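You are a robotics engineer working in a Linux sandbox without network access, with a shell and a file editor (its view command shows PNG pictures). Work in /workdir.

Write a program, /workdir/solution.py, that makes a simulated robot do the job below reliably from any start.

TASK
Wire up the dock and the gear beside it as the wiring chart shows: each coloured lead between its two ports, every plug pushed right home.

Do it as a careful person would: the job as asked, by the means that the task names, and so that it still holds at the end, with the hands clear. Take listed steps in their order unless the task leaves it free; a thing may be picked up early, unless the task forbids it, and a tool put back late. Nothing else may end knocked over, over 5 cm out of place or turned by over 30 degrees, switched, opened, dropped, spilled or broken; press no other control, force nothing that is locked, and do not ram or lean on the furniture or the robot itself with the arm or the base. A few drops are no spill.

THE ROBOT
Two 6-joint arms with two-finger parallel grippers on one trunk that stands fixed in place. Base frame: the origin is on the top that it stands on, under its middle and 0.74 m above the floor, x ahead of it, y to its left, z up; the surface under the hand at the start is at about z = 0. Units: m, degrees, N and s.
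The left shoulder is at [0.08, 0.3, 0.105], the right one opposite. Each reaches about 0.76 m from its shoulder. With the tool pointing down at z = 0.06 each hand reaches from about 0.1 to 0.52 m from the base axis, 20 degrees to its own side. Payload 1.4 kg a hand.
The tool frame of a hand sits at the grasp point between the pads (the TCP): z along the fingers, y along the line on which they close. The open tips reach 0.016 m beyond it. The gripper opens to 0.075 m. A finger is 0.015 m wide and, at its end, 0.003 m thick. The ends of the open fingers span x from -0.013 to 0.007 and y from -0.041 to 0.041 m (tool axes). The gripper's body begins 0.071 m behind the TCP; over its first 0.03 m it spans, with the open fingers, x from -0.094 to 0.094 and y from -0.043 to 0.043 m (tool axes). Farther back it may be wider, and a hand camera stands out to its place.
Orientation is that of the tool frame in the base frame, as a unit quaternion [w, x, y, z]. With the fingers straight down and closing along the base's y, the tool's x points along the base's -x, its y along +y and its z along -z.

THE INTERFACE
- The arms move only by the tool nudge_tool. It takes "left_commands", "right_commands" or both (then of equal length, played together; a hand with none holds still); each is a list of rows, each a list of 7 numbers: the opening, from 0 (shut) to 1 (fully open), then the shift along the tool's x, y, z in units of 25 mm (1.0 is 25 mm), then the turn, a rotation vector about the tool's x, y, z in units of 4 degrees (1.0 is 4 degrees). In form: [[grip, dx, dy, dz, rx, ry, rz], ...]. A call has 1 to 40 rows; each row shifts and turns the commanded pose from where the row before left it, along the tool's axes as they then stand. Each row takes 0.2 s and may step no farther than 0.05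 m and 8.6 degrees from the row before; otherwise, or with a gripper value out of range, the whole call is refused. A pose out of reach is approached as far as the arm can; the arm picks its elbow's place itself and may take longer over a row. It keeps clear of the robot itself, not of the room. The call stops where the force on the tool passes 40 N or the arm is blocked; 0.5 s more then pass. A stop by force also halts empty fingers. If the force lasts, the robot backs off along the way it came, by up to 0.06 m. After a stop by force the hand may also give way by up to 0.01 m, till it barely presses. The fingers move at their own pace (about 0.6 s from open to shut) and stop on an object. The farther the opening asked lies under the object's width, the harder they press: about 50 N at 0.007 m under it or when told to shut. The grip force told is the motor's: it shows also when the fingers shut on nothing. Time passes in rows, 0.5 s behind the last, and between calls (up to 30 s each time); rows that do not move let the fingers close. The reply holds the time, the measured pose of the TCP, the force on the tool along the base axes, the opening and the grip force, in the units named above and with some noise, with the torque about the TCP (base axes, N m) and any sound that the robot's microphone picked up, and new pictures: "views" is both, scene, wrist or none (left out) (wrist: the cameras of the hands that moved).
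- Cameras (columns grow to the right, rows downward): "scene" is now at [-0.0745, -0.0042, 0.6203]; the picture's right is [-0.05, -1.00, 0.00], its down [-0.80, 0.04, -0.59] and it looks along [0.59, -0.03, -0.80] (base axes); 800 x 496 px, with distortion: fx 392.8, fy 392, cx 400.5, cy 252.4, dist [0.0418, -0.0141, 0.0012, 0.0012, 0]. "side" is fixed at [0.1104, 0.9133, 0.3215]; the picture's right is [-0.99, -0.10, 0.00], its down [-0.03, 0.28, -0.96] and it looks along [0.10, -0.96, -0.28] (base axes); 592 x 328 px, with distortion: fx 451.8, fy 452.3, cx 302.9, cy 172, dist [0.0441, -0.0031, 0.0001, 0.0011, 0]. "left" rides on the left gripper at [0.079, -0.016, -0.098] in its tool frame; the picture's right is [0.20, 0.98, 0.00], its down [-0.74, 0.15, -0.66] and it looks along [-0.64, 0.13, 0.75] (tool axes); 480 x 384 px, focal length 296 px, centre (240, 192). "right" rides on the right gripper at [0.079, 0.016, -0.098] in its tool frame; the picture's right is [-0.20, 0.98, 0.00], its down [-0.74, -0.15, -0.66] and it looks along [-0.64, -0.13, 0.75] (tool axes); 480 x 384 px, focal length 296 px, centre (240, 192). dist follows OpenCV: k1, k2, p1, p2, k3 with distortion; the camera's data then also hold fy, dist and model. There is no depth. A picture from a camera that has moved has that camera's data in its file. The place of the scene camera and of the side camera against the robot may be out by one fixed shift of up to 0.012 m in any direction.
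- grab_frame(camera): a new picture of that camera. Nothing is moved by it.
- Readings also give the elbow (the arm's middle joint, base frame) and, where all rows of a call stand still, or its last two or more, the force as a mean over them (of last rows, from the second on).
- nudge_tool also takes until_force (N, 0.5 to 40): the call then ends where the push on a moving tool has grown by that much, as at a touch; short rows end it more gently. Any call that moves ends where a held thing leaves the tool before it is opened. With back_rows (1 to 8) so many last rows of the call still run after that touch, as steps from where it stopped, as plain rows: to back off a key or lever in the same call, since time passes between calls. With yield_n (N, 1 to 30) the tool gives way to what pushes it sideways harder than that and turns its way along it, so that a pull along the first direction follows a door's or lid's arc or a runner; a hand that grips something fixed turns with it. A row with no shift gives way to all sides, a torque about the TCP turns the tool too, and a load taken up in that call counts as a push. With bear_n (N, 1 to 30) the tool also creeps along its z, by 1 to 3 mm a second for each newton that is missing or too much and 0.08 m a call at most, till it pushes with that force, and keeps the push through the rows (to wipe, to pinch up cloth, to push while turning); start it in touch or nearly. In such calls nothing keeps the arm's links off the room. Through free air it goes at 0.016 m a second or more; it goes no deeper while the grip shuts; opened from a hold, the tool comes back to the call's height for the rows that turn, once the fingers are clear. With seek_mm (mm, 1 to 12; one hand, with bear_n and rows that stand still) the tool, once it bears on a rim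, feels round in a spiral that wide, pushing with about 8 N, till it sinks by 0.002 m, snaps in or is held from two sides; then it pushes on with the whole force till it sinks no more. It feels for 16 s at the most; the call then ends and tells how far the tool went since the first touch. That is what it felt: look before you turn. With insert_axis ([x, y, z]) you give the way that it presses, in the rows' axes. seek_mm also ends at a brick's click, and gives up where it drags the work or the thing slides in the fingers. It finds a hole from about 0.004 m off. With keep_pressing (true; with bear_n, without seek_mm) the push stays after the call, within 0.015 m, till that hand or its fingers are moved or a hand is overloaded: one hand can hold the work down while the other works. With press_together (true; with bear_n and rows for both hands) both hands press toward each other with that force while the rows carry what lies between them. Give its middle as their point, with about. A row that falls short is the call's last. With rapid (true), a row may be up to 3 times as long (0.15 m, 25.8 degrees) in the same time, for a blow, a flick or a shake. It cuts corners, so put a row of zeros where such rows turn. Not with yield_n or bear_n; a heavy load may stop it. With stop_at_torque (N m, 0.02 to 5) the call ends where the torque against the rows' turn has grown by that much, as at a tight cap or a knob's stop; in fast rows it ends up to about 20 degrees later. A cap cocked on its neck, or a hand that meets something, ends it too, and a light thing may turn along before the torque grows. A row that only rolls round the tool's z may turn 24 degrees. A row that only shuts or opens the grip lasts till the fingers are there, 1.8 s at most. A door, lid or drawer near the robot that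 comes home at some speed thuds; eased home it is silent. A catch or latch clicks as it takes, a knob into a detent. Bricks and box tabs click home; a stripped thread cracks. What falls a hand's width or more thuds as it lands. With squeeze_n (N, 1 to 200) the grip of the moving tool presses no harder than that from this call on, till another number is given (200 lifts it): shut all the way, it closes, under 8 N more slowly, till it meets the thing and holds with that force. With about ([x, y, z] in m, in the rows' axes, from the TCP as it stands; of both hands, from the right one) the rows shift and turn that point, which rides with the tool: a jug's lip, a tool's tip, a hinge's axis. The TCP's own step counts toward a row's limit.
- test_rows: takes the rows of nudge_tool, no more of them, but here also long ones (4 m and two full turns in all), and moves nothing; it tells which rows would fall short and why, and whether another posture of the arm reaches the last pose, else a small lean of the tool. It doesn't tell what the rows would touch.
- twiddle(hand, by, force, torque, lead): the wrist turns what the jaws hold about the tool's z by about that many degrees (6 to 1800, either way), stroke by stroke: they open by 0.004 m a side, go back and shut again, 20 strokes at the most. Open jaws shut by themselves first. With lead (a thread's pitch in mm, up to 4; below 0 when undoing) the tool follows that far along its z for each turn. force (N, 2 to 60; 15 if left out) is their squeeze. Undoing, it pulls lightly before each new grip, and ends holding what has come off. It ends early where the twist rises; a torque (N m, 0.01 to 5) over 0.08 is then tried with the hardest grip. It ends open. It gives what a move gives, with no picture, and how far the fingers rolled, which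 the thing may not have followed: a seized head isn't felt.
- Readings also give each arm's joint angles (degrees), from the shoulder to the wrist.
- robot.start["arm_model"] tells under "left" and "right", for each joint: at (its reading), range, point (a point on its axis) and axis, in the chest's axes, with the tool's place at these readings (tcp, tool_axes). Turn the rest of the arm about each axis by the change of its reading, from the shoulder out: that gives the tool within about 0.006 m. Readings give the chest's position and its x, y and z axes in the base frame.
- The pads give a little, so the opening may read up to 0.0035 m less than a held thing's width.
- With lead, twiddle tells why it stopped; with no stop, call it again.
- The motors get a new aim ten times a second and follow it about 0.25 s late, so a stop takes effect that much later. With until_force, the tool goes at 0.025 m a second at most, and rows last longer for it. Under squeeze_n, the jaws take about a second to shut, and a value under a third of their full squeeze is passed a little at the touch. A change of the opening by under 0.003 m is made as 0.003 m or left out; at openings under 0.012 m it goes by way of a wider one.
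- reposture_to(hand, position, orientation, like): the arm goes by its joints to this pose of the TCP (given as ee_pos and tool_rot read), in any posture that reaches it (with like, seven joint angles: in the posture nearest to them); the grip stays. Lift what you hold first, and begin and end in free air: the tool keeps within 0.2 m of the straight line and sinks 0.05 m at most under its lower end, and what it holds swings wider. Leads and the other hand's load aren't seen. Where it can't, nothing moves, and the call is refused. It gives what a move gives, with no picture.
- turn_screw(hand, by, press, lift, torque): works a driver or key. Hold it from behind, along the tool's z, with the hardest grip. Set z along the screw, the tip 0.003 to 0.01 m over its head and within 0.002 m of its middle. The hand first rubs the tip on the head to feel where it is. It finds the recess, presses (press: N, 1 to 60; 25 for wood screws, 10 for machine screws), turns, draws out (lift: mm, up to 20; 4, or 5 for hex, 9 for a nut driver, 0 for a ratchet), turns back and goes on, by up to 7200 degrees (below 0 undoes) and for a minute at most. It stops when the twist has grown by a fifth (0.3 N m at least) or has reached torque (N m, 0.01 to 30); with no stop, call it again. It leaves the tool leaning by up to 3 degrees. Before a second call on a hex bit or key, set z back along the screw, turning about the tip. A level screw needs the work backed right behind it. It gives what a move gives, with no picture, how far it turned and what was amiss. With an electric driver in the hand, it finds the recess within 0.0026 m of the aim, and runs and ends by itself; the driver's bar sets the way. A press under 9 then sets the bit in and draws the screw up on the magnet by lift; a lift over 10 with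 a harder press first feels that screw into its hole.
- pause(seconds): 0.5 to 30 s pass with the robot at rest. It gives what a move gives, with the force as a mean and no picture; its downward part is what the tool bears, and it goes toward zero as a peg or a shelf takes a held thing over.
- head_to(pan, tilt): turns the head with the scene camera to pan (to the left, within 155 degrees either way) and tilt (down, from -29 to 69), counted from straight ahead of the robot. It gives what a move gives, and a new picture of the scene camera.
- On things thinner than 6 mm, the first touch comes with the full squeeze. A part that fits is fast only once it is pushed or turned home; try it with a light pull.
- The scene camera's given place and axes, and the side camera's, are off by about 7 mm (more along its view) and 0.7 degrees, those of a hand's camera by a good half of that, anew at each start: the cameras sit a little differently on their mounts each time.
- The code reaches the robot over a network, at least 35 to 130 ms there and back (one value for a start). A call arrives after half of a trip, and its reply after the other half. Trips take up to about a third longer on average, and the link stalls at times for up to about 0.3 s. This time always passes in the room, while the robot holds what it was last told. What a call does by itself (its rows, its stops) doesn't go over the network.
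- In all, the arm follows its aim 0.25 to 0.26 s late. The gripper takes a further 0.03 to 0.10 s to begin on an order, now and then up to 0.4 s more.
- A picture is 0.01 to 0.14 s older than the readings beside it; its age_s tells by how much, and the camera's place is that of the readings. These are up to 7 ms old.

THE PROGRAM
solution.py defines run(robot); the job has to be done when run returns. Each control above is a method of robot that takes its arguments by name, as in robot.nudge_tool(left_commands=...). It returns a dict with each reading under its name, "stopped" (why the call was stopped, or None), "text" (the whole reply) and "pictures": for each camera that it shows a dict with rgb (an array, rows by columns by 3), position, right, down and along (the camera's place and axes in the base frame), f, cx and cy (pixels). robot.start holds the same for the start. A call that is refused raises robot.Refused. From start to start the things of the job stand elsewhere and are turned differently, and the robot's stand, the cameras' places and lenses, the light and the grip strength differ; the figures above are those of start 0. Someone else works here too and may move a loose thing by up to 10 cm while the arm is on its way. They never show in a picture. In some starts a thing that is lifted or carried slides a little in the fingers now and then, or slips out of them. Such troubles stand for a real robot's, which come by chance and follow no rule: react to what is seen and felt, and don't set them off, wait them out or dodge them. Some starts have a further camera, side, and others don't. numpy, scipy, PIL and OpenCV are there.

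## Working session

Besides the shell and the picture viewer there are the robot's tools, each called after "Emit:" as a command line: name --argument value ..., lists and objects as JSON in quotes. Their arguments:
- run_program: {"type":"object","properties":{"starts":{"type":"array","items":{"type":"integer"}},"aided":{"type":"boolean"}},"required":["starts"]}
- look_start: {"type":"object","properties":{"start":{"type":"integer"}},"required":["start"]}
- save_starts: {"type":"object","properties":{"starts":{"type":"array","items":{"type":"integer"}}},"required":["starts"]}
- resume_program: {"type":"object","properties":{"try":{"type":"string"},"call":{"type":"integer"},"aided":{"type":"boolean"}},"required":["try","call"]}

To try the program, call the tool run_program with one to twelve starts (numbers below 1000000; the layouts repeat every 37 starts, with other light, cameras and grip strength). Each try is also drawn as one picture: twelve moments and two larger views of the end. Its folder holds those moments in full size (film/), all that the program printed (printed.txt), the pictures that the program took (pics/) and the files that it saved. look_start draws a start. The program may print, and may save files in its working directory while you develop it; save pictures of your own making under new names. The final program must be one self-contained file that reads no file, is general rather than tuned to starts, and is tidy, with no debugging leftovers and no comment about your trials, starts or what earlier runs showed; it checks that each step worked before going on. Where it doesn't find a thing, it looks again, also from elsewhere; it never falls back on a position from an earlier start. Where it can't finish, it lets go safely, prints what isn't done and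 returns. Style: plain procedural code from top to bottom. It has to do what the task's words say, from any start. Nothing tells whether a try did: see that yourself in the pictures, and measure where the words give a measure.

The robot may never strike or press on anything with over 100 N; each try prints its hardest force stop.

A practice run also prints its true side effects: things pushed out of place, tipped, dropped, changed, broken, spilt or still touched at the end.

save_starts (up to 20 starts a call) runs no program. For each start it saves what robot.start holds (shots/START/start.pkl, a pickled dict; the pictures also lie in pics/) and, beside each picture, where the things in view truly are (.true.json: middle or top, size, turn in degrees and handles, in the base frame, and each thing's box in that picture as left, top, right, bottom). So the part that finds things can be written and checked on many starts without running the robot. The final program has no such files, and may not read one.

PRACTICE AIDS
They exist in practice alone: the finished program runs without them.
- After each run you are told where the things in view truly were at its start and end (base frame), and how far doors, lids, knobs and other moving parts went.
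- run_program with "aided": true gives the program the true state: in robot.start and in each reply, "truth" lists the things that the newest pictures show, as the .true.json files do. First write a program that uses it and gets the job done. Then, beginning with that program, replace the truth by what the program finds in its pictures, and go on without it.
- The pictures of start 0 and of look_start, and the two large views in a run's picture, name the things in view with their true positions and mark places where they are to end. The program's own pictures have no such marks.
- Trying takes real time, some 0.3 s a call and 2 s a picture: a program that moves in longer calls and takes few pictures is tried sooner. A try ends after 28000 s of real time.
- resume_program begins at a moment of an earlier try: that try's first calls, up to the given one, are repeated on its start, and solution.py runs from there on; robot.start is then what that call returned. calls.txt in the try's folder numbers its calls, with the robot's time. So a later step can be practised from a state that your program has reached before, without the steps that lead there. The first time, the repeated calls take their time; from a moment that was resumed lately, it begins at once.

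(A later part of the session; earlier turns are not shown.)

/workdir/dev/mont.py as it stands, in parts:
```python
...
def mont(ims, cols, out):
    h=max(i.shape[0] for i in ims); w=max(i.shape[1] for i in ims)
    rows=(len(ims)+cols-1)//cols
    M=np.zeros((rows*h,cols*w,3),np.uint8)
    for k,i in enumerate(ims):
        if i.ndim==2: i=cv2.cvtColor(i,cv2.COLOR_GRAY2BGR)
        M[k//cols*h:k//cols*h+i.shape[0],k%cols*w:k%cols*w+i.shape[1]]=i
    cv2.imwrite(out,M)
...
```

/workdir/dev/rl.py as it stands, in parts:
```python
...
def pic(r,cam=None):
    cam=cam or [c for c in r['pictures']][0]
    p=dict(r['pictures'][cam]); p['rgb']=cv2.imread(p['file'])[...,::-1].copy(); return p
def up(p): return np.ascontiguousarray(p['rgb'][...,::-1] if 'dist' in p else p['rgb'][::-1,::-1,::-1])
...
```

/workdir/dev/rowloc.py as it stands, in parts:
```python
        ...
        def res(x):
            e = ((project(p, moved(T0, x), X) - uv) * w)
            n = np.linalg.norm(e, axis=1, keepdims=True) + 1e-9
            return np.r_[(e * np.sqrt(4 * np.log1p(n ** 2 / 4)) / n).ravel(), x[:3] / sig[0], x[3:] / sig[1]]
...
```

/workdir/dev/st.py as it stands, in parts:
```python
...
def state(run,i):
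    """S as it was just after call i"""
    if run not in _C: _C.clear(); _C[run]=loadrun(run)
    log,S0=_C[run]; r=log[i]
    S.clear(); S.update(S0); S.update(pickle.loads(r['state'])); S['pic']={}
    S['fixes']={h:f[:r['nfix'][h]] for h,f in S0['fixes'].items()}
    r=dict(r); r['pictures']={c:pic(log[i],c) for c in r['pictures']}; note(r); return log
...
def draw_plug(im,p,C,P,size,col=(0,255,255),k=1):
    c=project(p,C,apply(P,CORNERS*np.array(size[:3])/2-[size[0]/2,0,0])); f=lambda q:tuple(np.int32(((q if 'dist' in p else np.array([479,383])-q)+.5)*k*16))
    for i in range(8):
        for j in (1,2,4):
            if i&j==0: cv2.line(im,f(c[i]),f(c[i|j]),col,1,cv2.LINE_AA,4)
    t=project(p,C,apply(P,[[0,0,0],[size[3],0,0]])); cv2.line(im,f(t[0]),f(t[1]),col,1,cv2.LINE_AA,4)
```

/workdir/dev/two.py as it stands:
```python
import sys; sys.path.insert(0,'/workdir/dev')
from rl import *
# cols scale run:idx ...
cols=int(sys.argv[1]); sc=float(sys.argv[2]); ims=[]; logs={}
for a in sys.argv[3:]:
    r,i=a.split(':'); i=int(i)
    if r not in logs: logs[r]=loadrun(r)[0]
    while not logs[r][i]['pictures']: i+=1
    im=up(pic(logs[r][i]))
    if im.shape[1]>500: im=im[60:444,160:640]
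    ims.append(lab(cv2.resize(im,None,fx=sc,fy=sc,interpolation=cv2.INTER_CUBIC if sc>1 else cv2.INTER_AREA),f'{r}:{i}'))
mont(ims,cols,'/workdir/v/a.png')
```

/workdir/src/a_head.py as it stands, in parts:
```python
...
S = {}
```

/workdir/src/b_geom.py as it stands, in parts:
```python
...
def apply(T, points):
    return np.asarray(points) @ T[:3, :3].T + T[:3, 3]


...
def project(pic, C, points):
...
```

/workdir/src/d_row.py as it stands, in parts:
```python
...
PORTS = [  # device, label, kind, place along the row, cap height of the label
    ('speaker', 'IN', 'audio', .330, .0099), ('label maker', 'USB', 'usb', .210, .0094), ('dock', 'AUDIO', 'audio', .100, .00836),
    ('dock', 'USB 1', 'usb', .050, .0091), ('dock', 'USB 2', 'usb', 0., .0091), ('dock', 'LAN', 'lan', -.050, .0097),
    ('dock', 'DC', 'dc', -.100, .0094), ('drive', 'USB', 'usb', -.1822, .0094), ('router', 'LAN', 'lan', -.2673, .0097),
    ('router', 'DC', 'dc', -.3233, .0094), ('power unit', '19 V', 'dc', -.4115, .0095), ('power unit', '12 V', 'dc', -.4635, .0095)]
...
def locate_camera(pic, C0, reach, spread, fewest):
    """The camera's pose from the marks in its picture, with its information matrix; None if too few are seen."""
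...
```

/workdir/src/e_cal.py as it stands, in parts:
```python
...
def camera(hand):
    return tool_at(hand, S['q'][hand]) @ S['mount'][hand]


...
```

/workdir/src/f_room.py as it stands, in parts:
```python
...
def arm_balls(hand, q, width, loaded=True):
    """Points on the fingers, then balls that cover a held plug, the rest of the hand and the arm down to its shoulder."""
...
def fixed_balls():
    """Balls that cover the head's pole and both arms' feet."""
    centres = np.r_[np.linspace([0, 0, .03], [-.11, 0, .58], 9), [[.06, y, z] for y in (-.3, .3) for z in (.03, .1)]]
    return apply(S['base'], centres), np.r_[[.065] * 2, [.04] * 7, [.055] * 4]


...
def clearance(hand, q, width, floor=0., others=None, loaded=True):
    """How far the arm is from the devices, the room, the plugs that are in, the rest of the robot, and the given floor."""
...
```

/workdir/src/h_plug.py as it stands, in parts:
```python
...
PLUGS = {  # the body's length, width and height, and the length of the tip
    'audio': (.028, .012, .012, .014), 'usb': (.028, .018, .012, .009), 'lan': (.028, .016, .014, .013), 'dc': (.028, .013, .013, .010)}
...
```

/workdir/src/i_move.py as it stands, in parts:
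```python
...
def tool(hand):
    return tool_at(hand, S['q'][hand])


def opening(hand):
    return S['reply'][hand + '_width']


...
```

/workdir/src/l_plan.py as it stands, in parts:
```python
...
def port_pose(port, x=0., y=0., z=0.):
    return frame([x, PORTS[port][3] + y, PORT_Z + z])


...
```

Emit:
run_program --starts '[0,4,23,5,8,27]'

```text
start 0: the program ran to its end; ended at 986 s after 636 calls; force stops 0; side effects: none; picture: runs/028_start0/film.png
truly, at the start (base frame, m): green lead middle [0.418, 0.267, 0.003]; green plug middle [0.342, 0.387, 0.006], turned 33.0 degrees; green plug middle [0.39, 0.409, 0.006], turned 33.0 degrees; blue lead middle [0.259, 0.239, 0.003]; blue plug middle [0.212, 0.378, 0.006], turned 9.0 degrees; blue plug middle [0.265, 0.378, 0.006], turned 9.0 degrees; red lead middle [0.388, -0.039, 0.003]; red plug middle [0.404, 0.066, 0.006], turned 24.0 degrees; red plug middle [0.455, 0.08, 0.006], turned 24.0 degrees; yellow lead middle [0.232, -0.033, 0.003]; yellow plug middle [0.203, 0.113, 0.007], turned 1.0 degrees; yellow plug middle [0.255, 0.106, 0.007], turned 1.0 degrees; black lead middle [0.309, -0.342, 0.004]; black plug middle [0.233, -0.213, 0.007], turned 18.0 degrees; black plug middle [0.288, -0.207, 0.007], turned 24.0 degrees; purple lead middle [0.337, -0.264, 0.003]
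truly, at the end (base frame, m): green lead middle [0.327, 0.333, 0.013]; green plug middle [0.458, 0.445, 0.03], turned -90.0 degrees; green plug middle [0.458, 0.215, 0.03], turned -90.0 degrees; blue lead middle [0.322, 0.23, 0.011]; blue plug middle [0.455, 0.325, 0.03], turned -90.0 degrees; blue plug middle [0.455, 0.165, 0.03], turned -90.0 degrees; red lead middle [0.329, 0.039, 0.011]; red plug middle [0.455, 0.115, 0.03], turned -88.0 degrees; red plug middle [0.455, -0.067, 0.03], turned -90.0 degrees; yellow lead middle [0.332, -0.019, 0.014]; yellow plug middle [0.457, 0.065, 0.03], turned -92.0 degrees; yellow plug middle [0.457, -0.152, 0.03], turned -90.0 degrees; black lead middle [0.35, -0.155, 0.016]; black plug middle [0.456, 0.015, 0.03], turned -90.0 degrees; black plug middle [0.456, -0.296, 0.03], turned -91.0 degrees; purple lead middle [0.319, -0.279, 0.011]

start 4: the program ran to its end; ended at 703 s after 498 calls; force stops 0; side effects: none; picture: runs/028_start4/film.png
truly, at the start (base frame, m): green lead middle [0.405, 0.282, 0.003]; green plug middle [0.333, 0.413, 0.006], turned 19.0 degrees; green plug middle [0.385, 0.422, 0.006], turned 19.0 degrees; blue lead middle [0.243, 0.172, 0.003]; blue plug middle [0.236, 0.318, 0.006], turned -7.0 degrees; blue plug middle [0.286, 0.304, 0.006], turned -7.0 degrees; red lead middle [0.4, -0.177, 0.003]; red plug middle [0.326, -0.055, 0.006], turned 24.0 degrees; red plug middle [0.377, -0.041, 0.006], turned 24.0 degrees; yellow lead middle [0.387, -0.051, 0.003]; yellow plug middle [0.305, 0.073, 0.007], turned 23.0 degrees; yellow plug middle [0.356, 0.086, 0.007], turned 23.0 degrees; black lead middle [0.28, -0.288, 0.003]; black plug middle [0.255, -0.143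, 0.007], turned 0.0 degrees; black plug middle [0.307, -0.151, 0.007], turned 0.0 degrees; purple lead middle [0.423, -0.363, 0.003]
truly, at the end (base frame, m): green lead middle [0.343, 0.216, 0.014]; green plug middle [0.458, 0.345, 0.03], turned -90.0 degrees; green plug middle [0.458, 0.115, 0.03], turned -90.0 degrees; blue lead middle [0.325, 0.127, 0.012]; blue plug middle [0.455, 0.225, 0.03], turned -90.0 degrees; blue plug middle [0.455, 0.065, 0.03], turned -90.0 degrees; red lead middle [0.34, -0.103, 0.015]; red plug middle [0.455, 0.015, 0.03], turned -89.0 degrees; red plug middle [0.455, -0.167, 0.03], turned -90.0 degrees; yellow lead middle [0.38, -0.119, 0.019]; yellow plug middle [0.458, -0.035, 0.03], turned -90.0 degrees; yellow plug middle [0.457, -0.252, 0.03], turned -90.0 degrees; black lead middle [0.341, -0.246, 0.013]; black plug middle [0.456, -0.085, 0.03], turned -89.0 degrees; black plug middle [0.456, -0.396, 0.03], turned -90.0 degrees; purple lead middle [0.321, -0.357, 0.011]

start 23: the program ran to its end; ended at 865 s after 616 calls; force stops 0; side effects: none; picture: runs/028_start23/film.png
truly, at the start (base frame, m): green lead middle [0.336, 0.243, 0.003]; green plug middle [0.341, 0.392, 0.006], turned -12.0 degrees; green plug middle [0.39, 0.374, 0.006], turned -12.0 degrees; blue lead middle [0.272, 0.312, 0.003]; blue plug middle [0.245, 0.456, 0.006], turned 1.0 degrees; blue plug middle [0.297, 0.449, 0.006], turned 1.0 degrees; red lead middle [0.382, -0.161, 0.003]; red plug middle [0.351, -0.018, 0.006], turned 2.0 degrees; red plug middle [0.403, -0.024, 0.006], turned 2.0 degrees; yellow lead middle [0.208, -0.02, 0.003]; yellow plug middle [0.26, 0.119, 0.007], turned -31.0 degrees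; yellow plug middle [0.301, 0.086, 0.007], turned -31.0 degrees; black lead middle [0.246, -0.404, 0.004]; black plug middle [0.247, -0.257, 0.007], turned -10.0 degrees; black plug middle [0.295, -0.274, 0.007], turned -11.0 degrees; purple lead middle [0.317, -0.33, 0.003]
truly, at the end (base frame, m): green lead middle [0.328, 0.276, 0.012]; green plug middle [0.458, 0.395, 0.03], turned -90.0 degrees; green plug middle [0.458, 0.165, 0.03], turned -90.0 degrees; blue lead middle [0.321, 0.182, 0.011]; blue plug middle [0.455, 0.275, 0.03], turned -90.0 degrees; blue plug middle [0.455, 0.115, 0.03], turned -90.0 degrees; red lead middle [0.323, -0.039, 0.012]; red plug middle [0.455, 0.065, 0.03], turned -90.0 degrees; red plug middle [0.455, -0.117, 0.03], turned -90.0 degrees; yellow lead middle [0.325, -0.096, 0.013]; yellow plug middle [0.458, 0.015, 0.03], turned -90.0 degrees; yellow plug middle [0.457, -0.202, 0.03], turned -90.0 degrees; black lead middle [0.348, -0.201, 0.022]; black plug middle [0.455, -0.346, 0.03], turned -89.0 degrees; black plug middle [0.456, -0.035, 0.03], turned -90.0 degrees; purple lead middle [0.346, -0.266, 0.018]

start 5: the program ran to its end; ended at 751 s after 531 calls; force stops 0; side effects: none; picture: runs/028_start5/film.png
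truly, at the start (base frame, m): green lead middle [0.415, 0.372, 0.003]; green plug middle [0.444, 0.504, 0.006], turned -3.0 degrees; green plug middle [0.495, 0.493, 0.006], turned -3.0 degrees; blue lead middle [0.22, 0.174, 0.003]; blue plug middle [0.206, 0.32, 0.006], turned -4.0 degrees; blue plug middle [0.257, 0.308, 0.006], turned -4.0 degrees; red lead middle [0.32, -0.06, 0.004]; red plug middle [0.379, 0.07, 0.006], turned -28.0 degrees; red plug middle [0.415, 0.043, 0.006], turned -35.0 degrees; yellow lead middle [0.288, -0.014, 0.004]; yellow plug middle [0.27, 0.134, 0.007], turned -2.0 degrees; yellow plug middle [0.321, 0.123, 0.007], turned -6.0 degrees; black lead middle [0.241, -0.333, 0.003]; black plug middle [0.244, -0.186, 0.007], turned -11.0 degrees; black plug middle [0.294, -0.204, 0.007], turned -11.0 degrees; purple lead middle [0.355, -0.329, 0.003]
truly, at the end (base frame, m): green lead middle [0.35, 0.284, 0.014]; green plug middle [0.458, 0.165, 0.03], turned -90.0 degrees; green plug middle [0.458, 0.395, 0.03], turned -90.0 degrees; blue lead middle [0.32, 0.188, 0.011]; blue plug middle [0.455, 0.275, 0.03], turned -90.0 degrees; blue plug middle [0.455, 0.115, 0.03], turned -90.0 degrees; red lead middle [0.325, -0.046, 0.013]; red plug middle [0.456, 0.065, 0.03], turned -90.0 degrees; red plug middle [0.455, -0.117, 0.03], turned -90.0 degrees; yellow lead middle [0.325, -0.081, 0.015]; yellow plug middle [0.458, 0.015, 0.03], turned -90.0 degrees; yellow plug middle [0.457, -0.202, 0.03], turned -90.0 degrees; black lead middle [0.34, -0.194, 0.013]; black plug middle [0.456, -0.035, 0.029], turned -90.0 degrees; black plug middle [0.456, -0.346, 0.03], turned -90.0 degrees; purple lead middle [0.319, -0.327, 0.011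]

start 8: the program ran to its end; ended at 1417 s after 829 calls; force stops 0; side effects: none; picture: runs/028_start8/film.png
truly, at the start (base frame, m): green lead middle [0.354, -0.075, 0.003]; green plug middle [0.343, 0.068, 0.006], turned -6.0 degrees; green plug middle [0.394, 0.055, 0.006], turned -6.0 degrees; blue lead middle [0.134, 0.004, 0.003]; blue plug middle [0.139, 0.15, 0.006], turned -12.0 degrees; blue plug middle [0.189, 0.131, 0.006], turned -12.0 degrees; red lead middle [0.36, -0.324, 0.003]; red plug middle [0.329, -0.184, 0.006], turned 9.0 degrees; red plug middle [0.382, -0.184, 0.006], turned 9.0 degrees; yellow lead middle [0.222, -0.371, 0.003]; yellow plug middle [0.212, -0.219, 0.007], turned -27.0 degrees; yellow plug middle [0.255, -0.249, 0.007], turned -27.0 degrees; black lead middle [0.184, -0.497, 0.003]; purple lead middle [0.428, -0.533, 0.003]; purple plug middle [0.412, -0.386, 0.007], turned -4.0 degrees; purple plug middle [0.463, -0.398, 0.007], turned -3.0 degrees
truly, at the end (base frame, m): green lead middle [0.335, 0.001, 0.012]; green plug middle [0.458, 0.145, 0.03], turned -90.0 degrees; green plug middle [0.458, -0.085, 0.03], turned -90.0 degrees; blue lead middle [0.32, -0.053, 0.013]; blue plug middle [0.455, 0.025, 0.03], turned -90.0 degrees; blue plug middle [0.455, -0.135, 0.03], turned -90.0 degrees; red lead middle [0.325, -0.28, 0.012]; red plug middle [0.455, -0.185, 0.03], turned -90.0 degrees; red plug middle [0.455, -0.367, 0.03], turned -91.0 degrees; yellow lead middle [0.331, -0.368, 0.01]; yellow plug middle [0.458, -0.235, 0.03], turned -90.0 degrees; yellow plug middle [0.458, -0.452, 0.03], turned -90.0 degrees; black lead middle [0.295, -0.399, 0.01]; black plug middle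 [0.456, -0.285, 0.03], turned -90.0 degrees; purple lead middle [0.348, -0.617, 0.014]; purple plug middle [0.456, -0.508, 0.03], turned -90.0 degrees
Not done: the black lead is not in the 19 V port of the power unit

start 27: the program ran to its end; ended at 2154 s after 1201 calls; force stops 0; side effects: none; picture: runs/028_start27/film.png
truly, at the start (base frame, m): green lead middle [0.399, 0.123, 0.003]; green plug middle [0.332, 0.256, 0.006], turned 17.0 degrees; green plug middle [0.385, 0.264, 0.006], turned 17.0 degrees; blue lead middle [0.169, 0.108, 0.003]; blue plug middle [0.154, 0.254, 0.006], turned -4.0 degrees; blue plug middle [0.205, 0.242, 0.006], turned -4.0 degrees; red lead middle [0.431, -0.189, 0.024]; red plug middle [0.358, -0.073, 0.006], turned 30.0 degrees; red plug middle [0.407, -0.054, 0.006], turned 30.0 degrees; yellow lead middle [0.288, -0.104, 0.003]; yellow plug middle [0.238, 0.036, 0.007], turned 9.0 degrees; yellow plug middle [0.291, 0.037, 0.007], turned 9.0 degrees; black lead middle [0.391, -0.291, 0.003]; black plug middle [0.361, -0.147, 0.007], turned 2.0 degrees; black plug middle [0.413, -0.154, 0.007], turned 2.0 degrees; purple lead middle [0.433, -0.407, 0.003]
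truly, at the end (base frame, m): green lead middle [0.326, 0.226, 0.013]; green plug middle [0.458, 0.345, 0.03], turned -90.0 degrees; green plug middle [0.458, 0.115, 0.03], turned -90.0 degrees; blue lead middle [0.248, 0.077, 0.008]; blue plug middle [0.154, 0.254, 0.006], turned 3.0 degrees; blue plug middle [0.455, 0.065, 0.03], turned -90.0 degrees; red lead middle [0.321, -0.085, 0.011]; red plug middle [0.455, 0.015, 0.029], turned -89.0 degrees; red plug middle [0.455, -0.167, 0.029], turned -91.0 degrees; yellow lead middle [0.348, -0.185, 0.012]; yellow plug middle [0.457, -0.035, 0.03], turned -90.0 degrees; yellow plug middle [0.457, -0.253, 0.03], turned -87.0 degrees; black lead middle [0.401, -0.28, 0.027]; black plug middle [0.456, -0.396, 0.03], turned -91.0 degrees; black plug middle [0.451, -0.087, 0.03], turned -86.0 degrees; purple lead middle [0.366, -0.438, 0.021]
Not done: the blue lead is not in the USB port of the label maker
```

```bash
cd /workdir; sed -i "s/S.clear(); S.update(S0);/S.clear(); S.update(snaps=0,pops=0,misses=[]); S.update(S0);/" dev/st.py; cat > an <<'E'
#!/usr/bin/env python3
# an RUN[_START] [from to]: one line for each plug, with only what was unusual
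import re,sys,glob
run=sys.argv[1]; lo,hi=map(int,sys.argv[2:4]) if len(sys.argv)>2 else (0,10**6)
for f in sorted(glob.glob(f'/workdir/runs/{int(run.split("_")[0]):03d}_start{run.split("_")[1] if "_" in run else "*"}/dbg.txt')):
    out=[]; cur=''; n=0; plain=0; odd=False
    def flush():
        global cur,odd,plain
        if cur and odd: out.append(cur)
        elif cur: plain+=1
        cur=''; odd=False
    for l in open(f):
        w=l.split(); i=int(w[0]) if w[0].lstrip('-').isdigit() else -1
        if not lo<=i<=hi: continue
        v=[list(map(float,x.split())) for x in re.findall(r'\[([-\d\. ]+)\]',l)]
        k=w[1]; res=l.split('->')[1].split()[0] if '->' in l else ''
        pos=lambda:'(%d,%d,%d)'%(v[0][0],v[0][1],float(l.split('yaw')[1].split()[0]))
        if k in('choose_plug','search_desk'):
            flush(); cur=f'{i} '+('SEARCH ' if k[0]=='s' else '')+(res if res=='None' else res+pos()); odd|=res=='None' or k[0]=='s'
        elif k=='look_closely':
            c=l.split('clutter')[1].split()[0] if 'clutter' in l else ''
            cur+=f' L{w[2][0]}{i}'+('-' if res=='None' else (pos() if odd else '')+('' if c=='0' else 'c'+c)); odd|=res=='None'
        elif k=='take':
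            cur+=' t'+(res[3:] if res!='None' else '-'); odd|=res=='None'
        elif k=='take_in_two_grips': cur+=' R'+(res[3:] if res!='None' else '-'); odd|=res=='None'
        elif k in('drag_cord','pass_on'): cur+=' '+k[:4].upper()+('-' if res=='None' else pos()); odd=True
        elif k=='peck': n+=1
        elif k=='feel': n=0
        elif k=='push' and w[2]=='False': cur+=f' NOSNAP{i}[%.0f,%.0f,%.0f]'%tuple(v[-1]); odd=True
        elif k=='push_anew': cur+=' anew'+res[0]; odd=True
        elif k=='plug_in': cur+=f' in{w[2][0]}{w[4]}{res[0]}@{i}p{n}'; odd|=res=='False' or n>3; n=0
        elif k=='look_at_port': cur+=(' ?' if not re.search(r'\?[\dTFN]*$',cur) else '')+(res[0] if res=='True' else w[2]+res[0]); odd|=res!='True'
        elif k=='press_again': cur+=f' PRESS{w[2]}{res[0]}'; odd=True
        elif k=='>>':
            t='POP' if 'pop' in l else 'F40' if 'passed its limit' in l else 'BLOCK' if 'blocked' in l else 'LOST' if 'left the tool' in l else 'reach' if 'out of reach' in l else ' '.join(w[2:8])
            if not cur.endswith(t): cur+=f' {t}{i}' if t!='reach' else ' reach'
            odd=True
        elif k=='get_ready' and res!='None': out.append(l.strip())
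    flush(); print('==',f.split('/')[-2],'plain',plain); print('\n'.join(out))
E
chmod +x an; ./an 28
```

```text
== 028_start0 plain 10
246 red(-78,-36,114) Lr247c81x12x73 t000 DRAG(-71,-33,114) Lr254(-70,-37,114)c90x14 t000 DRAG(-70,-37,114) Lr261(-71,-37,114)c91x11 t000 R- Lr268(-72,-38,119)c45x2x6 t000 R- Lr275(-69,-37,119)c43x2 t000 R- Lr282(-58,-33,110)c53x6x10 PASS- t022 DRAG(-80,-80,52)
295 red(-29,-26,87) Ll298c50 PASS- t000 DRAG(-21,-26,89) Ll305(-23,-27,88)c26 PASS- POP307 t032 DRAG(-71,-97,49) Ll314(-99,-86,88)c8x75x98 t169 PASS(-168,-151,30) Ll324(-173,-151,33)c0x56 t169 inl7T@348p1 ?T6FTTTTT
401 black(-145,-189,-23) Lr402c75x78x82 t122 R119 inr6T@447p4
482 blue(-259,272,89) Ll483 t169 inl1T@538p7
== 028_start23 plain 9
279 blue(-226,403,89) Ll280 t168 inl1F@359p13
368 blue(-57,210,6) Ll371 t168 inl1T@440p10
506 None
511 None
517 SEARCH black(-222,-309,78) reach Lr522(-224,-309,88)c5x63x67 t118 inr10T@546p1
551 black(-218,-315,101) Lr552c0x37x41 t022 DRAG(-131,-364,157) Lr562(-79,-324,81)c0x-2x1 t022 DRAG(-88,-390,82) Lr571(-82,-381,89)c0x77 t120 inr6T@595p1 ?TTTTTTTTTTTT
== 028_start27 plain 6
110 red(-77,-57,119) Lr111 t170 R166 inr7T@167p6
244 yellow(-188,32,102) Lr245c0x60 t152 POP251 inr8T@269p1 ?4FTTTT
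284 red(-17,-102,47) Lr285c3 t174 R174 NOSNAP360[5,-0,6] anewT inr4T@373p9
408 black(-115,-145,76) Lr409c95x28x32 t019 DRAG(-127,-258,81) Lr420(-186,-231,134)c129x43x47 t022 DRAG(-135,-284,134) Lr430(-111,-212,85)c0x86x90 t118 inr10T@455p1
544 None
549 black(-63,-151,89) Lr552c0x27x31 t019 DRAG(-74,-197,59) Lr561(-108,-182,100)c0x-7x-3 t019 DRAG(-137,-214,30) Lr571(-212,-212,142)c2 t118 R122 inr6T@603p1
608 None
613 blue(-319,250,87) Ll616c2 reach t- R- Ll620(-317,253,85) reach t- R- Ll624(-317,253,85)c11 reach t- R- Ll628(-317,252,85)c5 reach t- R- Ll632(-317,252,85)c7 reach t- R- Ll636(-317,252,85)c9 reach t- R-
644 blue(-319,250,84) Ll647c2 reach t- R- Ll651(-317,252,85) reach t- R- Ll655(-317,252,85) reach t- R- Ll659(-317,252,85)c10 reach t- R- Ll663(-317,252,85)c1 reach t- R- Ll667(-317,253,85) reach t- R-
675 None
678 SEARCH blue(-316,254,85) Ll679(-317,252,85)c5 reach t- R- Ll683(-317,252,85)c3 reach t- R- Ll687(-317,252,85)c14 reach t- R- Ll691(-317,252,85)c2 reach t- R- Ll695(-317,252,84)c2 reach t- R- Ll699(-317,252,85)c3 reach t- R-
707 None
710 SEARCH blue(-316,253,85) Ll711(-317,253,85)c5 reach t- R- Ll715(-317,252,85)c8 reach t- R- Ll719(-317,252,85) reach t- R- Ll723(-317,252,85)c5 reach t- R- Ll727(-317,252,85) reach t- R- Ll731(-317,252,85) reach t- R-
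737 None
738 SEARCH blue(-267,241,86) Ll739(-265,240,84) t170 R170 inl3T@780p3
785 None
790 None reach
850 SEARCH None ?T1FTTTTTTTTTT
869 None reach
945 SEARCH None ?T1FTTTTTTTTTT
964 None
1026 SEARCH None ?T1FTTTTTTTTTT
1045 None
1106 SEARCH None ?T1FTTTTTTTTTT
1125 None reach
1185 SEARCH None ?T1FTTTTTTTTTT
== 028_start4 plain 10
168 black(-208,-183,74) Lr169 t122 inr6T@213p5
401 green(-88,422,108) Ll402 t109 R109 BLOCK433 NOSNAP436[8,2,3] anewT inl2T@447p1
== 028_start5 plain 10
132 black(-177,-261,50) Lr133 t120 inr10T@177p5
277 red(-63,-30,46) Lr278c30x34x38 t018 DRAG(-128,-107,48) Lr287(-126,-109,52) t168 inr7T@326p4
== 028_start8 plain 9
64 purple(-10,-199,78) Lr65 t000 PASS- DRAG-
242 red(-150,21,94) Lr243 t167 inr4T@293p6
298 blue(-282,340,75) Lr299c27 t170 R167 inr3F@384p13
472 green(-131,271,88) Ll473c1 t109 PASS(-158,337,30) Ll483(-162,346,63) t109 R109 inl0T@525p3
607 None
612 black(-384,-544,86) Lr616-
621 None
635 SEARCH black(-191,41,164) Lr638-
641 None
642 SEARCH black(-320,-621,164) Lr644-
649 None
662 SEARCH black(-177,145,-153) Lr664-
669 None
692 SEARCH black(5,-517,179) Lr694-
697 None
727 SEARCH black(-297,-429,149) Lr729-
734 None
763 SEARCH black(-286,-570,129) Lr765-
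770 black(-388,-547,89) Lr774-
777 None
804 SEARCH black(-352,-433,107) Lr806-
811 None
825 SEARCH black(-214,497,121) Ll827-
```

```bash
cd /workdir; ./lg 28_0 246 314 | grep -v "choose" | cut -c1-120 | head -30; rm -f v/a.png; python3 dev/two.py 3 1 28_0:246 28_0:247 28_0:261 28_0:282 28_0:298 28_0:305
```

```text
247 look_closely right -> red [-71 -33.4 6] yaw 114.0 sure 0.93 clutter 81x12x73
251 take right 0.0154 -> 0.0000 off [-0.6 -1.5 -1.1] F [-2 -0 5]
253 drag_cord right 0.0155 -> [-71 -33.4 6] yaw 114.0
254 look_closely right -> red [-70.9 -37.2 6] yaw 114.8 sure 0.85 clutter 90x14
258 take right 0.0154 -> 0.0000 off [0.5 0.4 0.8] F [-0 0 3]
260 drag_cord right 0.0170 -> [-70.9 -37.2 6] yaw 114.8
261 look_closely right -> red [-71 -37.4 6] yaw 114.7 sure 0.85 clutter 91x11
265 take right 0.0299 -> 0.0000 off [5 1.2 1.8] F [2 3 5]
265 carry right 0.0299 -> False
265 take_in_two_grips right 0.0299 -> None [-97 32 6] yaw 90.0 off [28.9 -58.3 11.7]
268 look_closely right -> red [-72.8 -38.3 6] yaw 119.3 sure 0.89 clutter 45x2x6
272 take right 0.0299 -> 0.0000 off [3.2 2.1 2.6] F [-2 -3 2]
272 carry right 0.0299 -> False
272 take_in_two_grips right 0.0299 -> None [-103 28 6] yaw 90.0 off [32.8 -54.4 12.5]
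275 look_closely right -> red [-69.6 -37.9 6] yaw 119.7 sure 0.87 clutter 43x2
279 take right 0.0299 -> 0.0000 off [0.7 0.8 1.1] F [-4 -3 3]
279 carry right 0.0299 -> False
279 take_in_two_grips right 0.0299 -> None [-99 28 6] yaw 90.0 off [29.6 -55.3 11.1]
282 look_closely right -> red [-58.8 -33.4 6] yaw 110.7 sure 0.90 clutter 53x6x10
282 pass_on right -> None
286 take right 0.0153 -> 0.0022 off [-2.2 -1.2 1.4] F [0 3 8]
290 drag_cord right 0 -> [-80.5 -80.9 6] yaw 52.2
298 look_closely left -> red [-21.9 -26.7 6] yaw 89.8 sure 0.82 clutter 50
298 pass_on left -> None
302 take left 0.0150 -> 0.0000 off [2 3.1 6.4] F [-4 4 13]
304 drag_cord left 0 -> [-21.9 -26.7 6] yaw 89.8
305 look_closely left -> red [-23.3 -27.2 6] yaw 88.9 sure 0.85 clutter 26
305 pass_on left -> None
307 >> heard: pop
309 take left 0.0150 -> 0.0032 off [0.4 1.2 2.2] F [-6 5 2]
```

View /workdir/v/a.png

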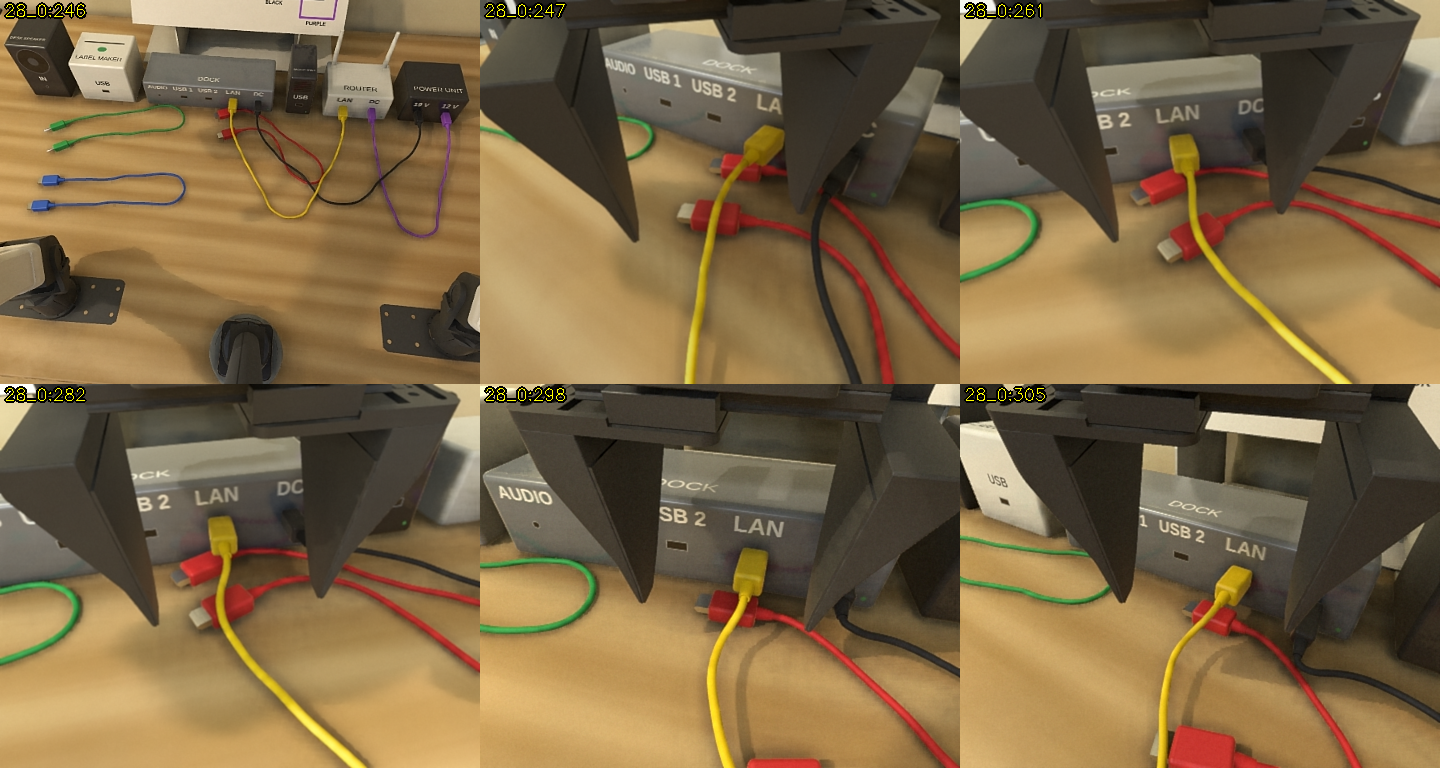

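```bash
cd /workdir; cat > dev/body.py <<'E'
exec(open('/workdir/dev/st.py').read())
import re
seen=set()
for d in sorted(glob.glob('/workdir/runs/02[5-9]_*')+glob.glob('/workdir/runs/0[3-9]*')):
    run=d.split('/')[-1]; run=str(int(run[:3]))+'_'+run.split('start')[1]
    for l in open(d+'/dbg.txt'):
        if 'out of reach' in l:
            i=int(l.split()[0]); h=l.split('>> ')[1].split()[0]; state(run,i)
            q=S['q'][h]; key=(run,*np.round(np.degrees(q)/8))
            if key in seen: continue
            seen.add(key); T=tool(h); sh=S['arm'][h]['points'][0]
            c,r=arm_balls(h,q,opening(h),False); b,s=fixed_balls(); D=cdist(c[:-6],b)-r[:-6,None]-s; k=np.unravel_index(D.argmin(),D.shape)
            print(run,i,h[0],np.degrees(q).round().astype(int),'tcp-sh',((T[:3,3]-sh)*1000).round().astype(int),'cam',(((T@S['mount'][h])[:3,3]-sh)*1000).round().astype(int),'clear %.3f fixed %.3f'%(clearance(h,q,opening(h),-.1),D.min()),int(k[0])-len(c),int(k[1]), re.findall(r': the ([^;]*);',l)[0][-12:])
E
python3 dev/body.py; grep -m2 "out of reach" runs/028_start27/dbg.txt
```

```text
25_23 482 r [-33 -39 145  68  93  26] tcp-sh [ 94 -54  -6] cam [59 37 75] clear 0.012 fixed 0.013 -24 10 robot's body
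25_23 484 r [-40 -31 143  66  90  23] tcp-sh [ 95 -63 -14] cam [71 22 77] clear 0.014 fixed 0.017 -24 10 robot's body
25_23 486 r [-31 -22 135  70  89 -25] tcp-sh [103 -85   5] cam [ 25 -58 102] clear 0.010 fixed 0.028 -24 10 robot's body
25_23 488 r [ -1 -19 137  57  88   4] tcp-sh [169   3 -15] cam [78 27 70] clear 0.010 fixed 0.014 -24 10 robot's body
28_23 518 r [  6 -19 137  55  88   2] tcp-sh [178  22 -12] cam [81 32 69] clear 0.011 fixed 0.015 -24 10 robot's body
28_27 617 l [ 19 -29 142  70  90  28] tcp-sh [ 87 -51  -5] cam [ 17 -81  97] clear 0.011 fixed 0.020 -78 12 robot's body
28_27 696 l [ 18 -28 141  70  90  28] tcp-sh [ 88 -47  -5] cam [ 20 -81  97] clear 0.011 fixed 0.021 -78 12 robot's body
28_27 712 l [ 17 -28 141  70  90  28] tcp-sh [ 88 -47  -5] cam [ 21 -82  98] clear 0.010 fixed 0.020 -78 12 robot's body
28_27 800 l [-56 -17 134  76  85  23] tcp-sh [81 64 11] cam [ 91  12 127] clear 0.014 fixed 0.022 -109 12 robot's body
28_27 801 l [-56 -18 135  75  85  24] tcp-sh [82 66 10] cam [ 92  12 125] clear 0.015 fixed 0.022 -105 12 robot's body
617    >> left hand out of reach, approached as far as the arm can: row 2 (row 2: the arm would meet the robot's body; short by 0.004 m and 5.0 degrees)
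621    >> left hand out of reach, approached as far as the arm can: row 2 (row 2: the arm would meet the robot's body; short by 0.004 m and 5.0 degrees)
```

```bash
cd /workdir; rm -f v/a.png; python3 - <<'E'
exec(open('/workdir/dev/st.py').read())
ims=[]
for run,i in (('28_27',613),('28_8',607),('28_8',64),('28_27',1201)):
    log=state(run,i); i=max(j for j in range(i+1) if 'scene' in log[j]['pictures']); ims.append(lab(up(pic(log[i],'scene'))[40:470,40:760],f'{run} {i}'))
mont(ims,2,'/workdir/v/a.png')
E
```

```text
(no output)
```

View /workdir/v/a.png

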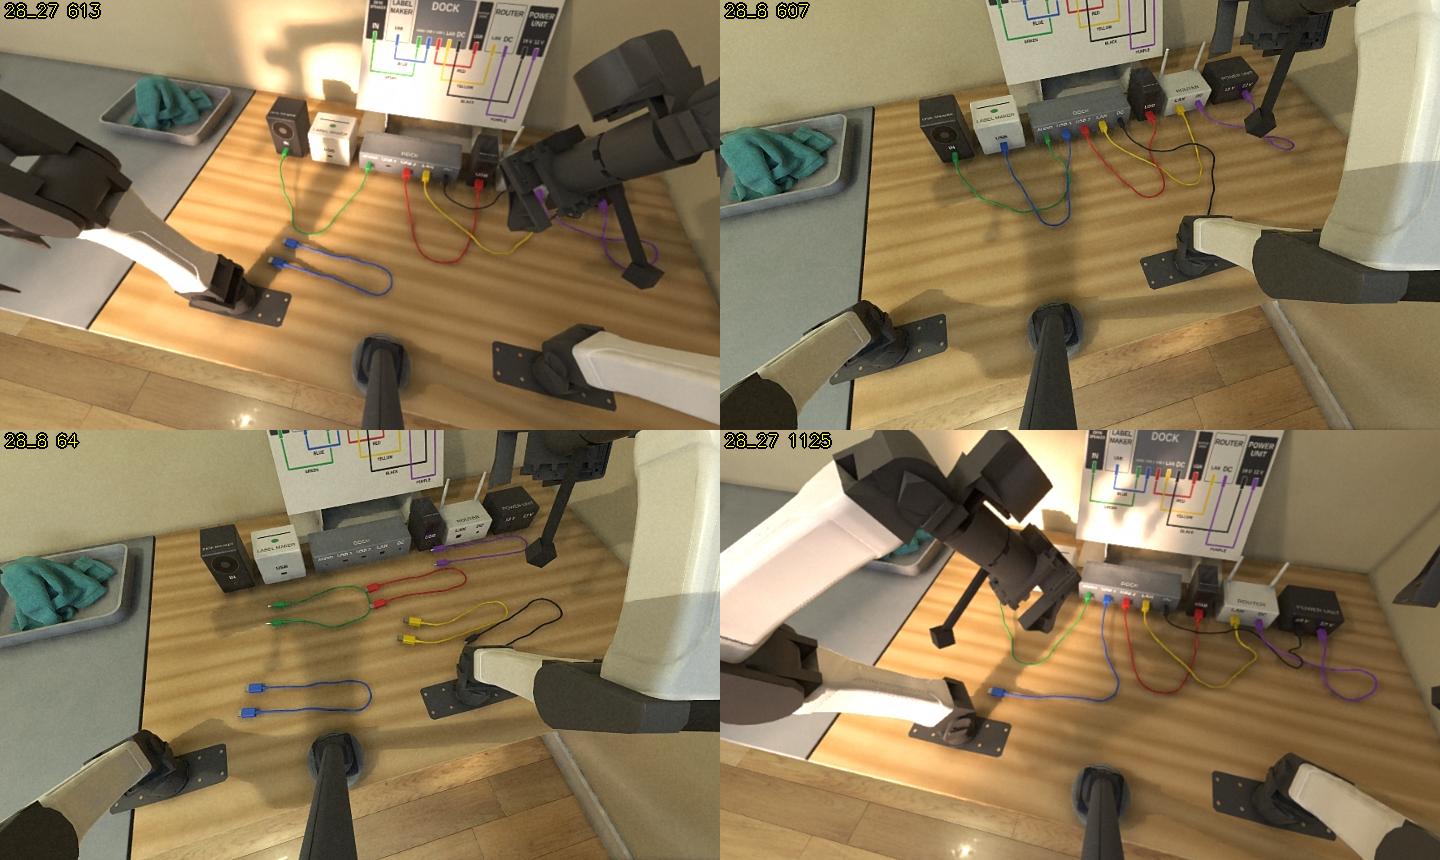

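```bash
cd /workdir; W=260 ./lg 28_27 571 608; python3 - <<'E'
exec(open('/workdir/dev/st.py').read())
log=state('28_27',600)
for i in range(590,1200):
    for l in log[i]['text'].split('\n'):
        if l.startswith('heard') and i<790: print(i,l)
E
rm -f v/a.png; python3 dev/two.py 3 1 28_27:544 28_27:583 28_27:586 28_27:608 28_27:859 28_27:863
```

```text
571 look_closely right -> black [-212.2 -212.5 6.5] yaw 142.2 sure 0.80 clutter 2
575 take right 0.0240 -> 0.0118 off [-0.5 -0.3 0.4] F [2 2 4]
578 carry right 0.0240 -> True
581 take_in_two_grips right 0.0240 -> 0.0122 [-201.1 -207.1 6.5] yaw 90.0 off [-0.5 -6.8 -0.1]
584 rear_rise right black -> -0.0020 tilt 42.7 tcp in plug [-33.8 0 10.7]
590 feel [-9 -2.9 5.3] [2.6 -1.7 14.2] [14.8 -3.6 25.1] [15.6 -4.5 25.8] [12.8 -4.2 27]
594 peck 0.0 0.3 [-8.2 -1.6 -2.3] [-0.2 -1.1 1.3] [0.6 -0.1 -1] [3 -2.1 0.7] [-7 1 -3]
603 push True [4.7 -2.6 1.4] [6.7 -3 1.7] [8.4 -3.7 2.3] [10.3 -4.9 2.5] [11.2 -5.1 2.8] [14.4 -4.9 3.4] [13 -3.4 1.8] [10.2 -0.9 0.7] [9 -0.4 0.1]
603 plug_in right black 6 -> True
608 choose_plug -> None None
600 heard: snap
777 heard: snap
```

View /workdir/v/a.png

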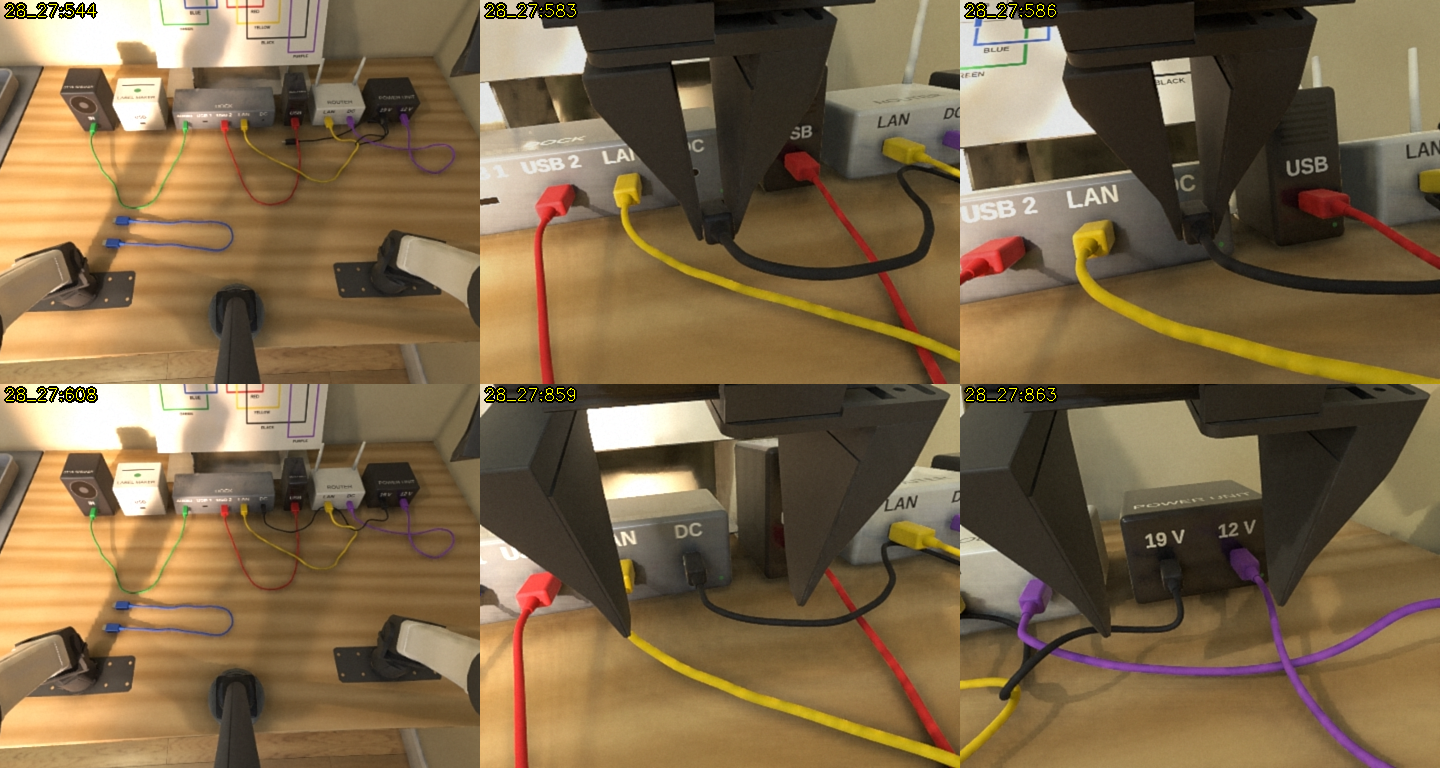

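```bash
cd /workdir; cat > dev/gp.py <<'E'
exec(open('/workdir/dev/st.py').read())
ims=[]
for a in sys.argv[1:]:
    run,i,port=a.split(':'); i=int(i); port=int(port); log=state(run,i); h=[c for c in log[i]['pictures']][0]; p=S['pic'][h]
    fix=locate_camera(p,camera(h),.006,(.002,.01),3); C=fix['C'] if fix else camera(h); k=6
    im=cv2.resize(up(p),None,fx=k,fy=k,interpolation=cv2.INTER_CUBIC); draw_plug(im,p,C,port_pose(port),PLUGS[PORTS[port][2]],k=k)
    x,y=np.int32((np.array([479,383])-project(p,C,apply(port_pose(port),[-.016,0,0]))[0])*k); im=np.pad(im,((180,180),(180,180),(0,0))); ims.append(lab(np.uint8(np.clip(im[y:y+360,x:x+360]*1.5,0,255)),a))
mont(ims,4,'/workdir/v/a.png')
E
grep "look_at_port 6" runs/028_start27/dbg.txt | cut -c1-30 | tr '\n' ' '; grep "look_at_port \(6\|10\|5\|7\)" runs/028_start23/dbg.txt | cut -c1-30; rm -f v/a.png; python3 dev/gp.py 28_27:859:6 28_27:860:6 28_27:858:6 28_27:863:10 $(grep "look_at_port 6" runs/028_start27/dbg.txt | tail -1 | awk '{print "28_27:"$1":6 28_27:"$1+1":6"}')  $(grep "look_at_port 6" runs/028_start23/dbg.txt | tail -1 | awk '{print "28_23:"$1":6 28_23:"$1+1":6"}')
```

```text
859 look_at_port 6 -> True  t  956 look_at_port 6 -> True  t  1035 look_at_port 6 -> True  t 1115 look_at_port 6 -> True  t 1194 look_at_port 6 -> True  t 606 look_at_port 5 -> True  t 
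609 look_at_port 6 -> True  t 
610 look_at_port 7 -> True  t 
613 look_at_port 10 -> True  t
```

View /workdir/v/a.png

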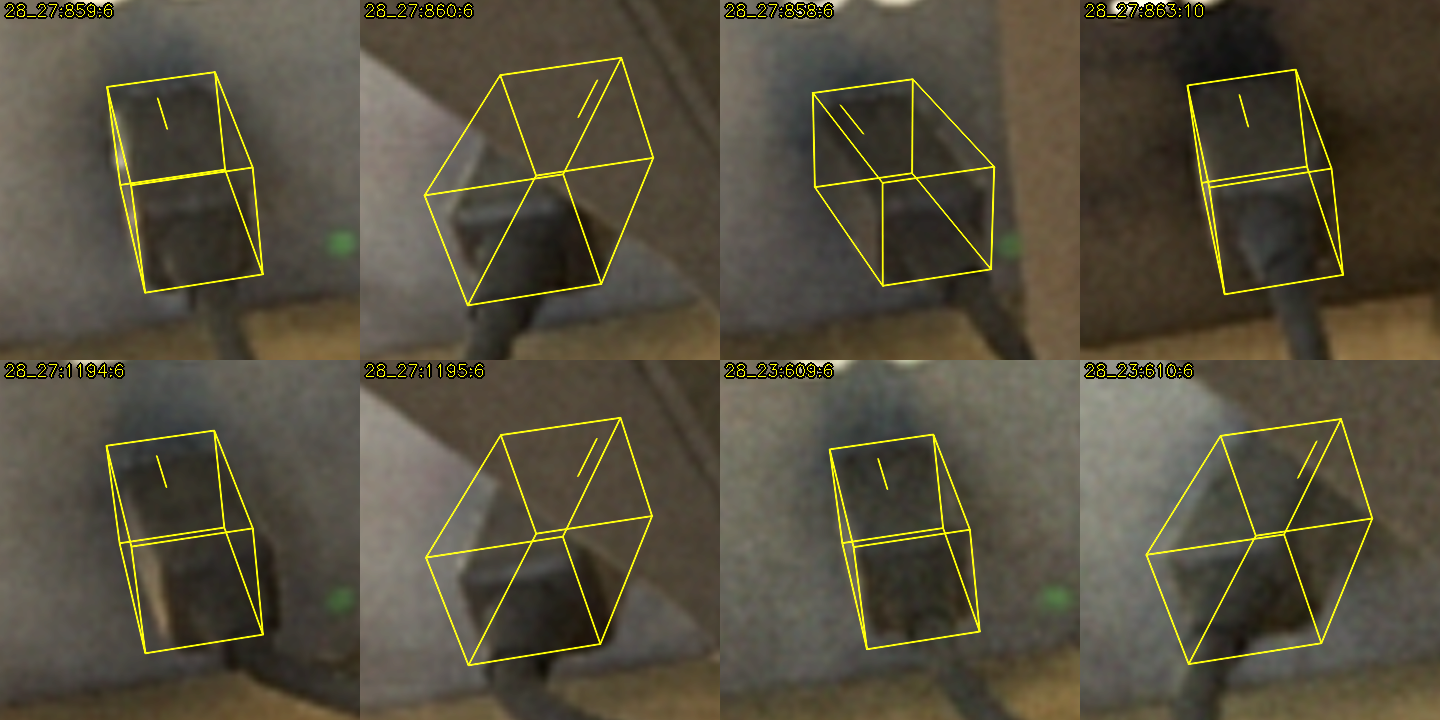

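```bash
cd /workdir; cat > solution.py <<'E'
def run(robot):
    robot.grab_frame(camera='scene')
E
```

```text
(no output)
```

Emit:
resume_program --try "runs/028_start27" --call 608

```text
start 27: the program ran to its end; ended at 902 s after 1 calls; force stops 0; side effects: none; picture: runs/029_start27/film.png
truly, at the start (base frame, m): green lead middle [0.399, 0.123, 0.003]; green plug middle [0.332, 0.256, 0.006], turned 17.0 degrees; green plug middle [0.385, 0.264, 0.006], turned 17.0 degrees; blue lead middle [0.169, 0.108, 0.003]; blue plug middle [0.154, 0.254, 0.006], turned -4.0 degrees; blue plug middle [0.205, 0.242, 0.006], turned -4.0 degrees; red lead middle [0.431, -0.189, 0.024]; red plug middle [0.358, -0.073, 0.006], turned 30.0 degrees; red plug middle [0.407, -0.054, 0.006], turned 30.0 degrees; yellow lead middle [0.288, -0.104, 0.003]; yellow plug middle [0.238, 0.036, 0.007], turned 9.0 degrees; yellow plug middle [0.291, 0.037, 0.007], turned 9.0 degrees; black lead middle [0.391, -0.291, 0.003]; black plug middle [0.361, -0.147, 0.007], turned 2.0 degrees; black plug middle [0.413, -0.154, 0.007], turned 2.0 degrees; purple lead middle [0.433, -0.407, 0.003]
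truly, at the end (base frame, m): green lead middle [0.326, 0.226, 0.013]; green plug middle [0.458, 0.345, 0.03], turned -90.0 degrees; green plug middle [0.458, 0.115, 0.03], turned -90.0 degrees; blue lead middle [0.169, 0.108, 0.003]; blue plug middle [0.154, 0.254, 0.006], turned -4.0 degrees; blue plug middle [0.205, 0.242, 0.006], turned -4.0 degrees; red lead middle [0.322, -0.085, 0.011]; red plug middle [0.455, 0.015, 0.029], turned -89.0 degrees; red plug middle [0.455, -0.167, 0.029], turned -91.0 degrees; yellow lead middle [0.354, -0.191, 0.014]; yellow plug middle [0.457, -0.035, 0.03], turned -90.0 degrees; yellow plug middle [0.457, -0.253, 0.03], turned -87.0 degrees; black lead middle [0.417, -0.25, 0.02]; black plug middle [0.456, -0.396, 0.03], turned -90.0 degrees; black plug middle [0.455, -0.085, 0.029], turned -90.0 degrees; purple lead middle [0.366, -0.438, 0.021]
```

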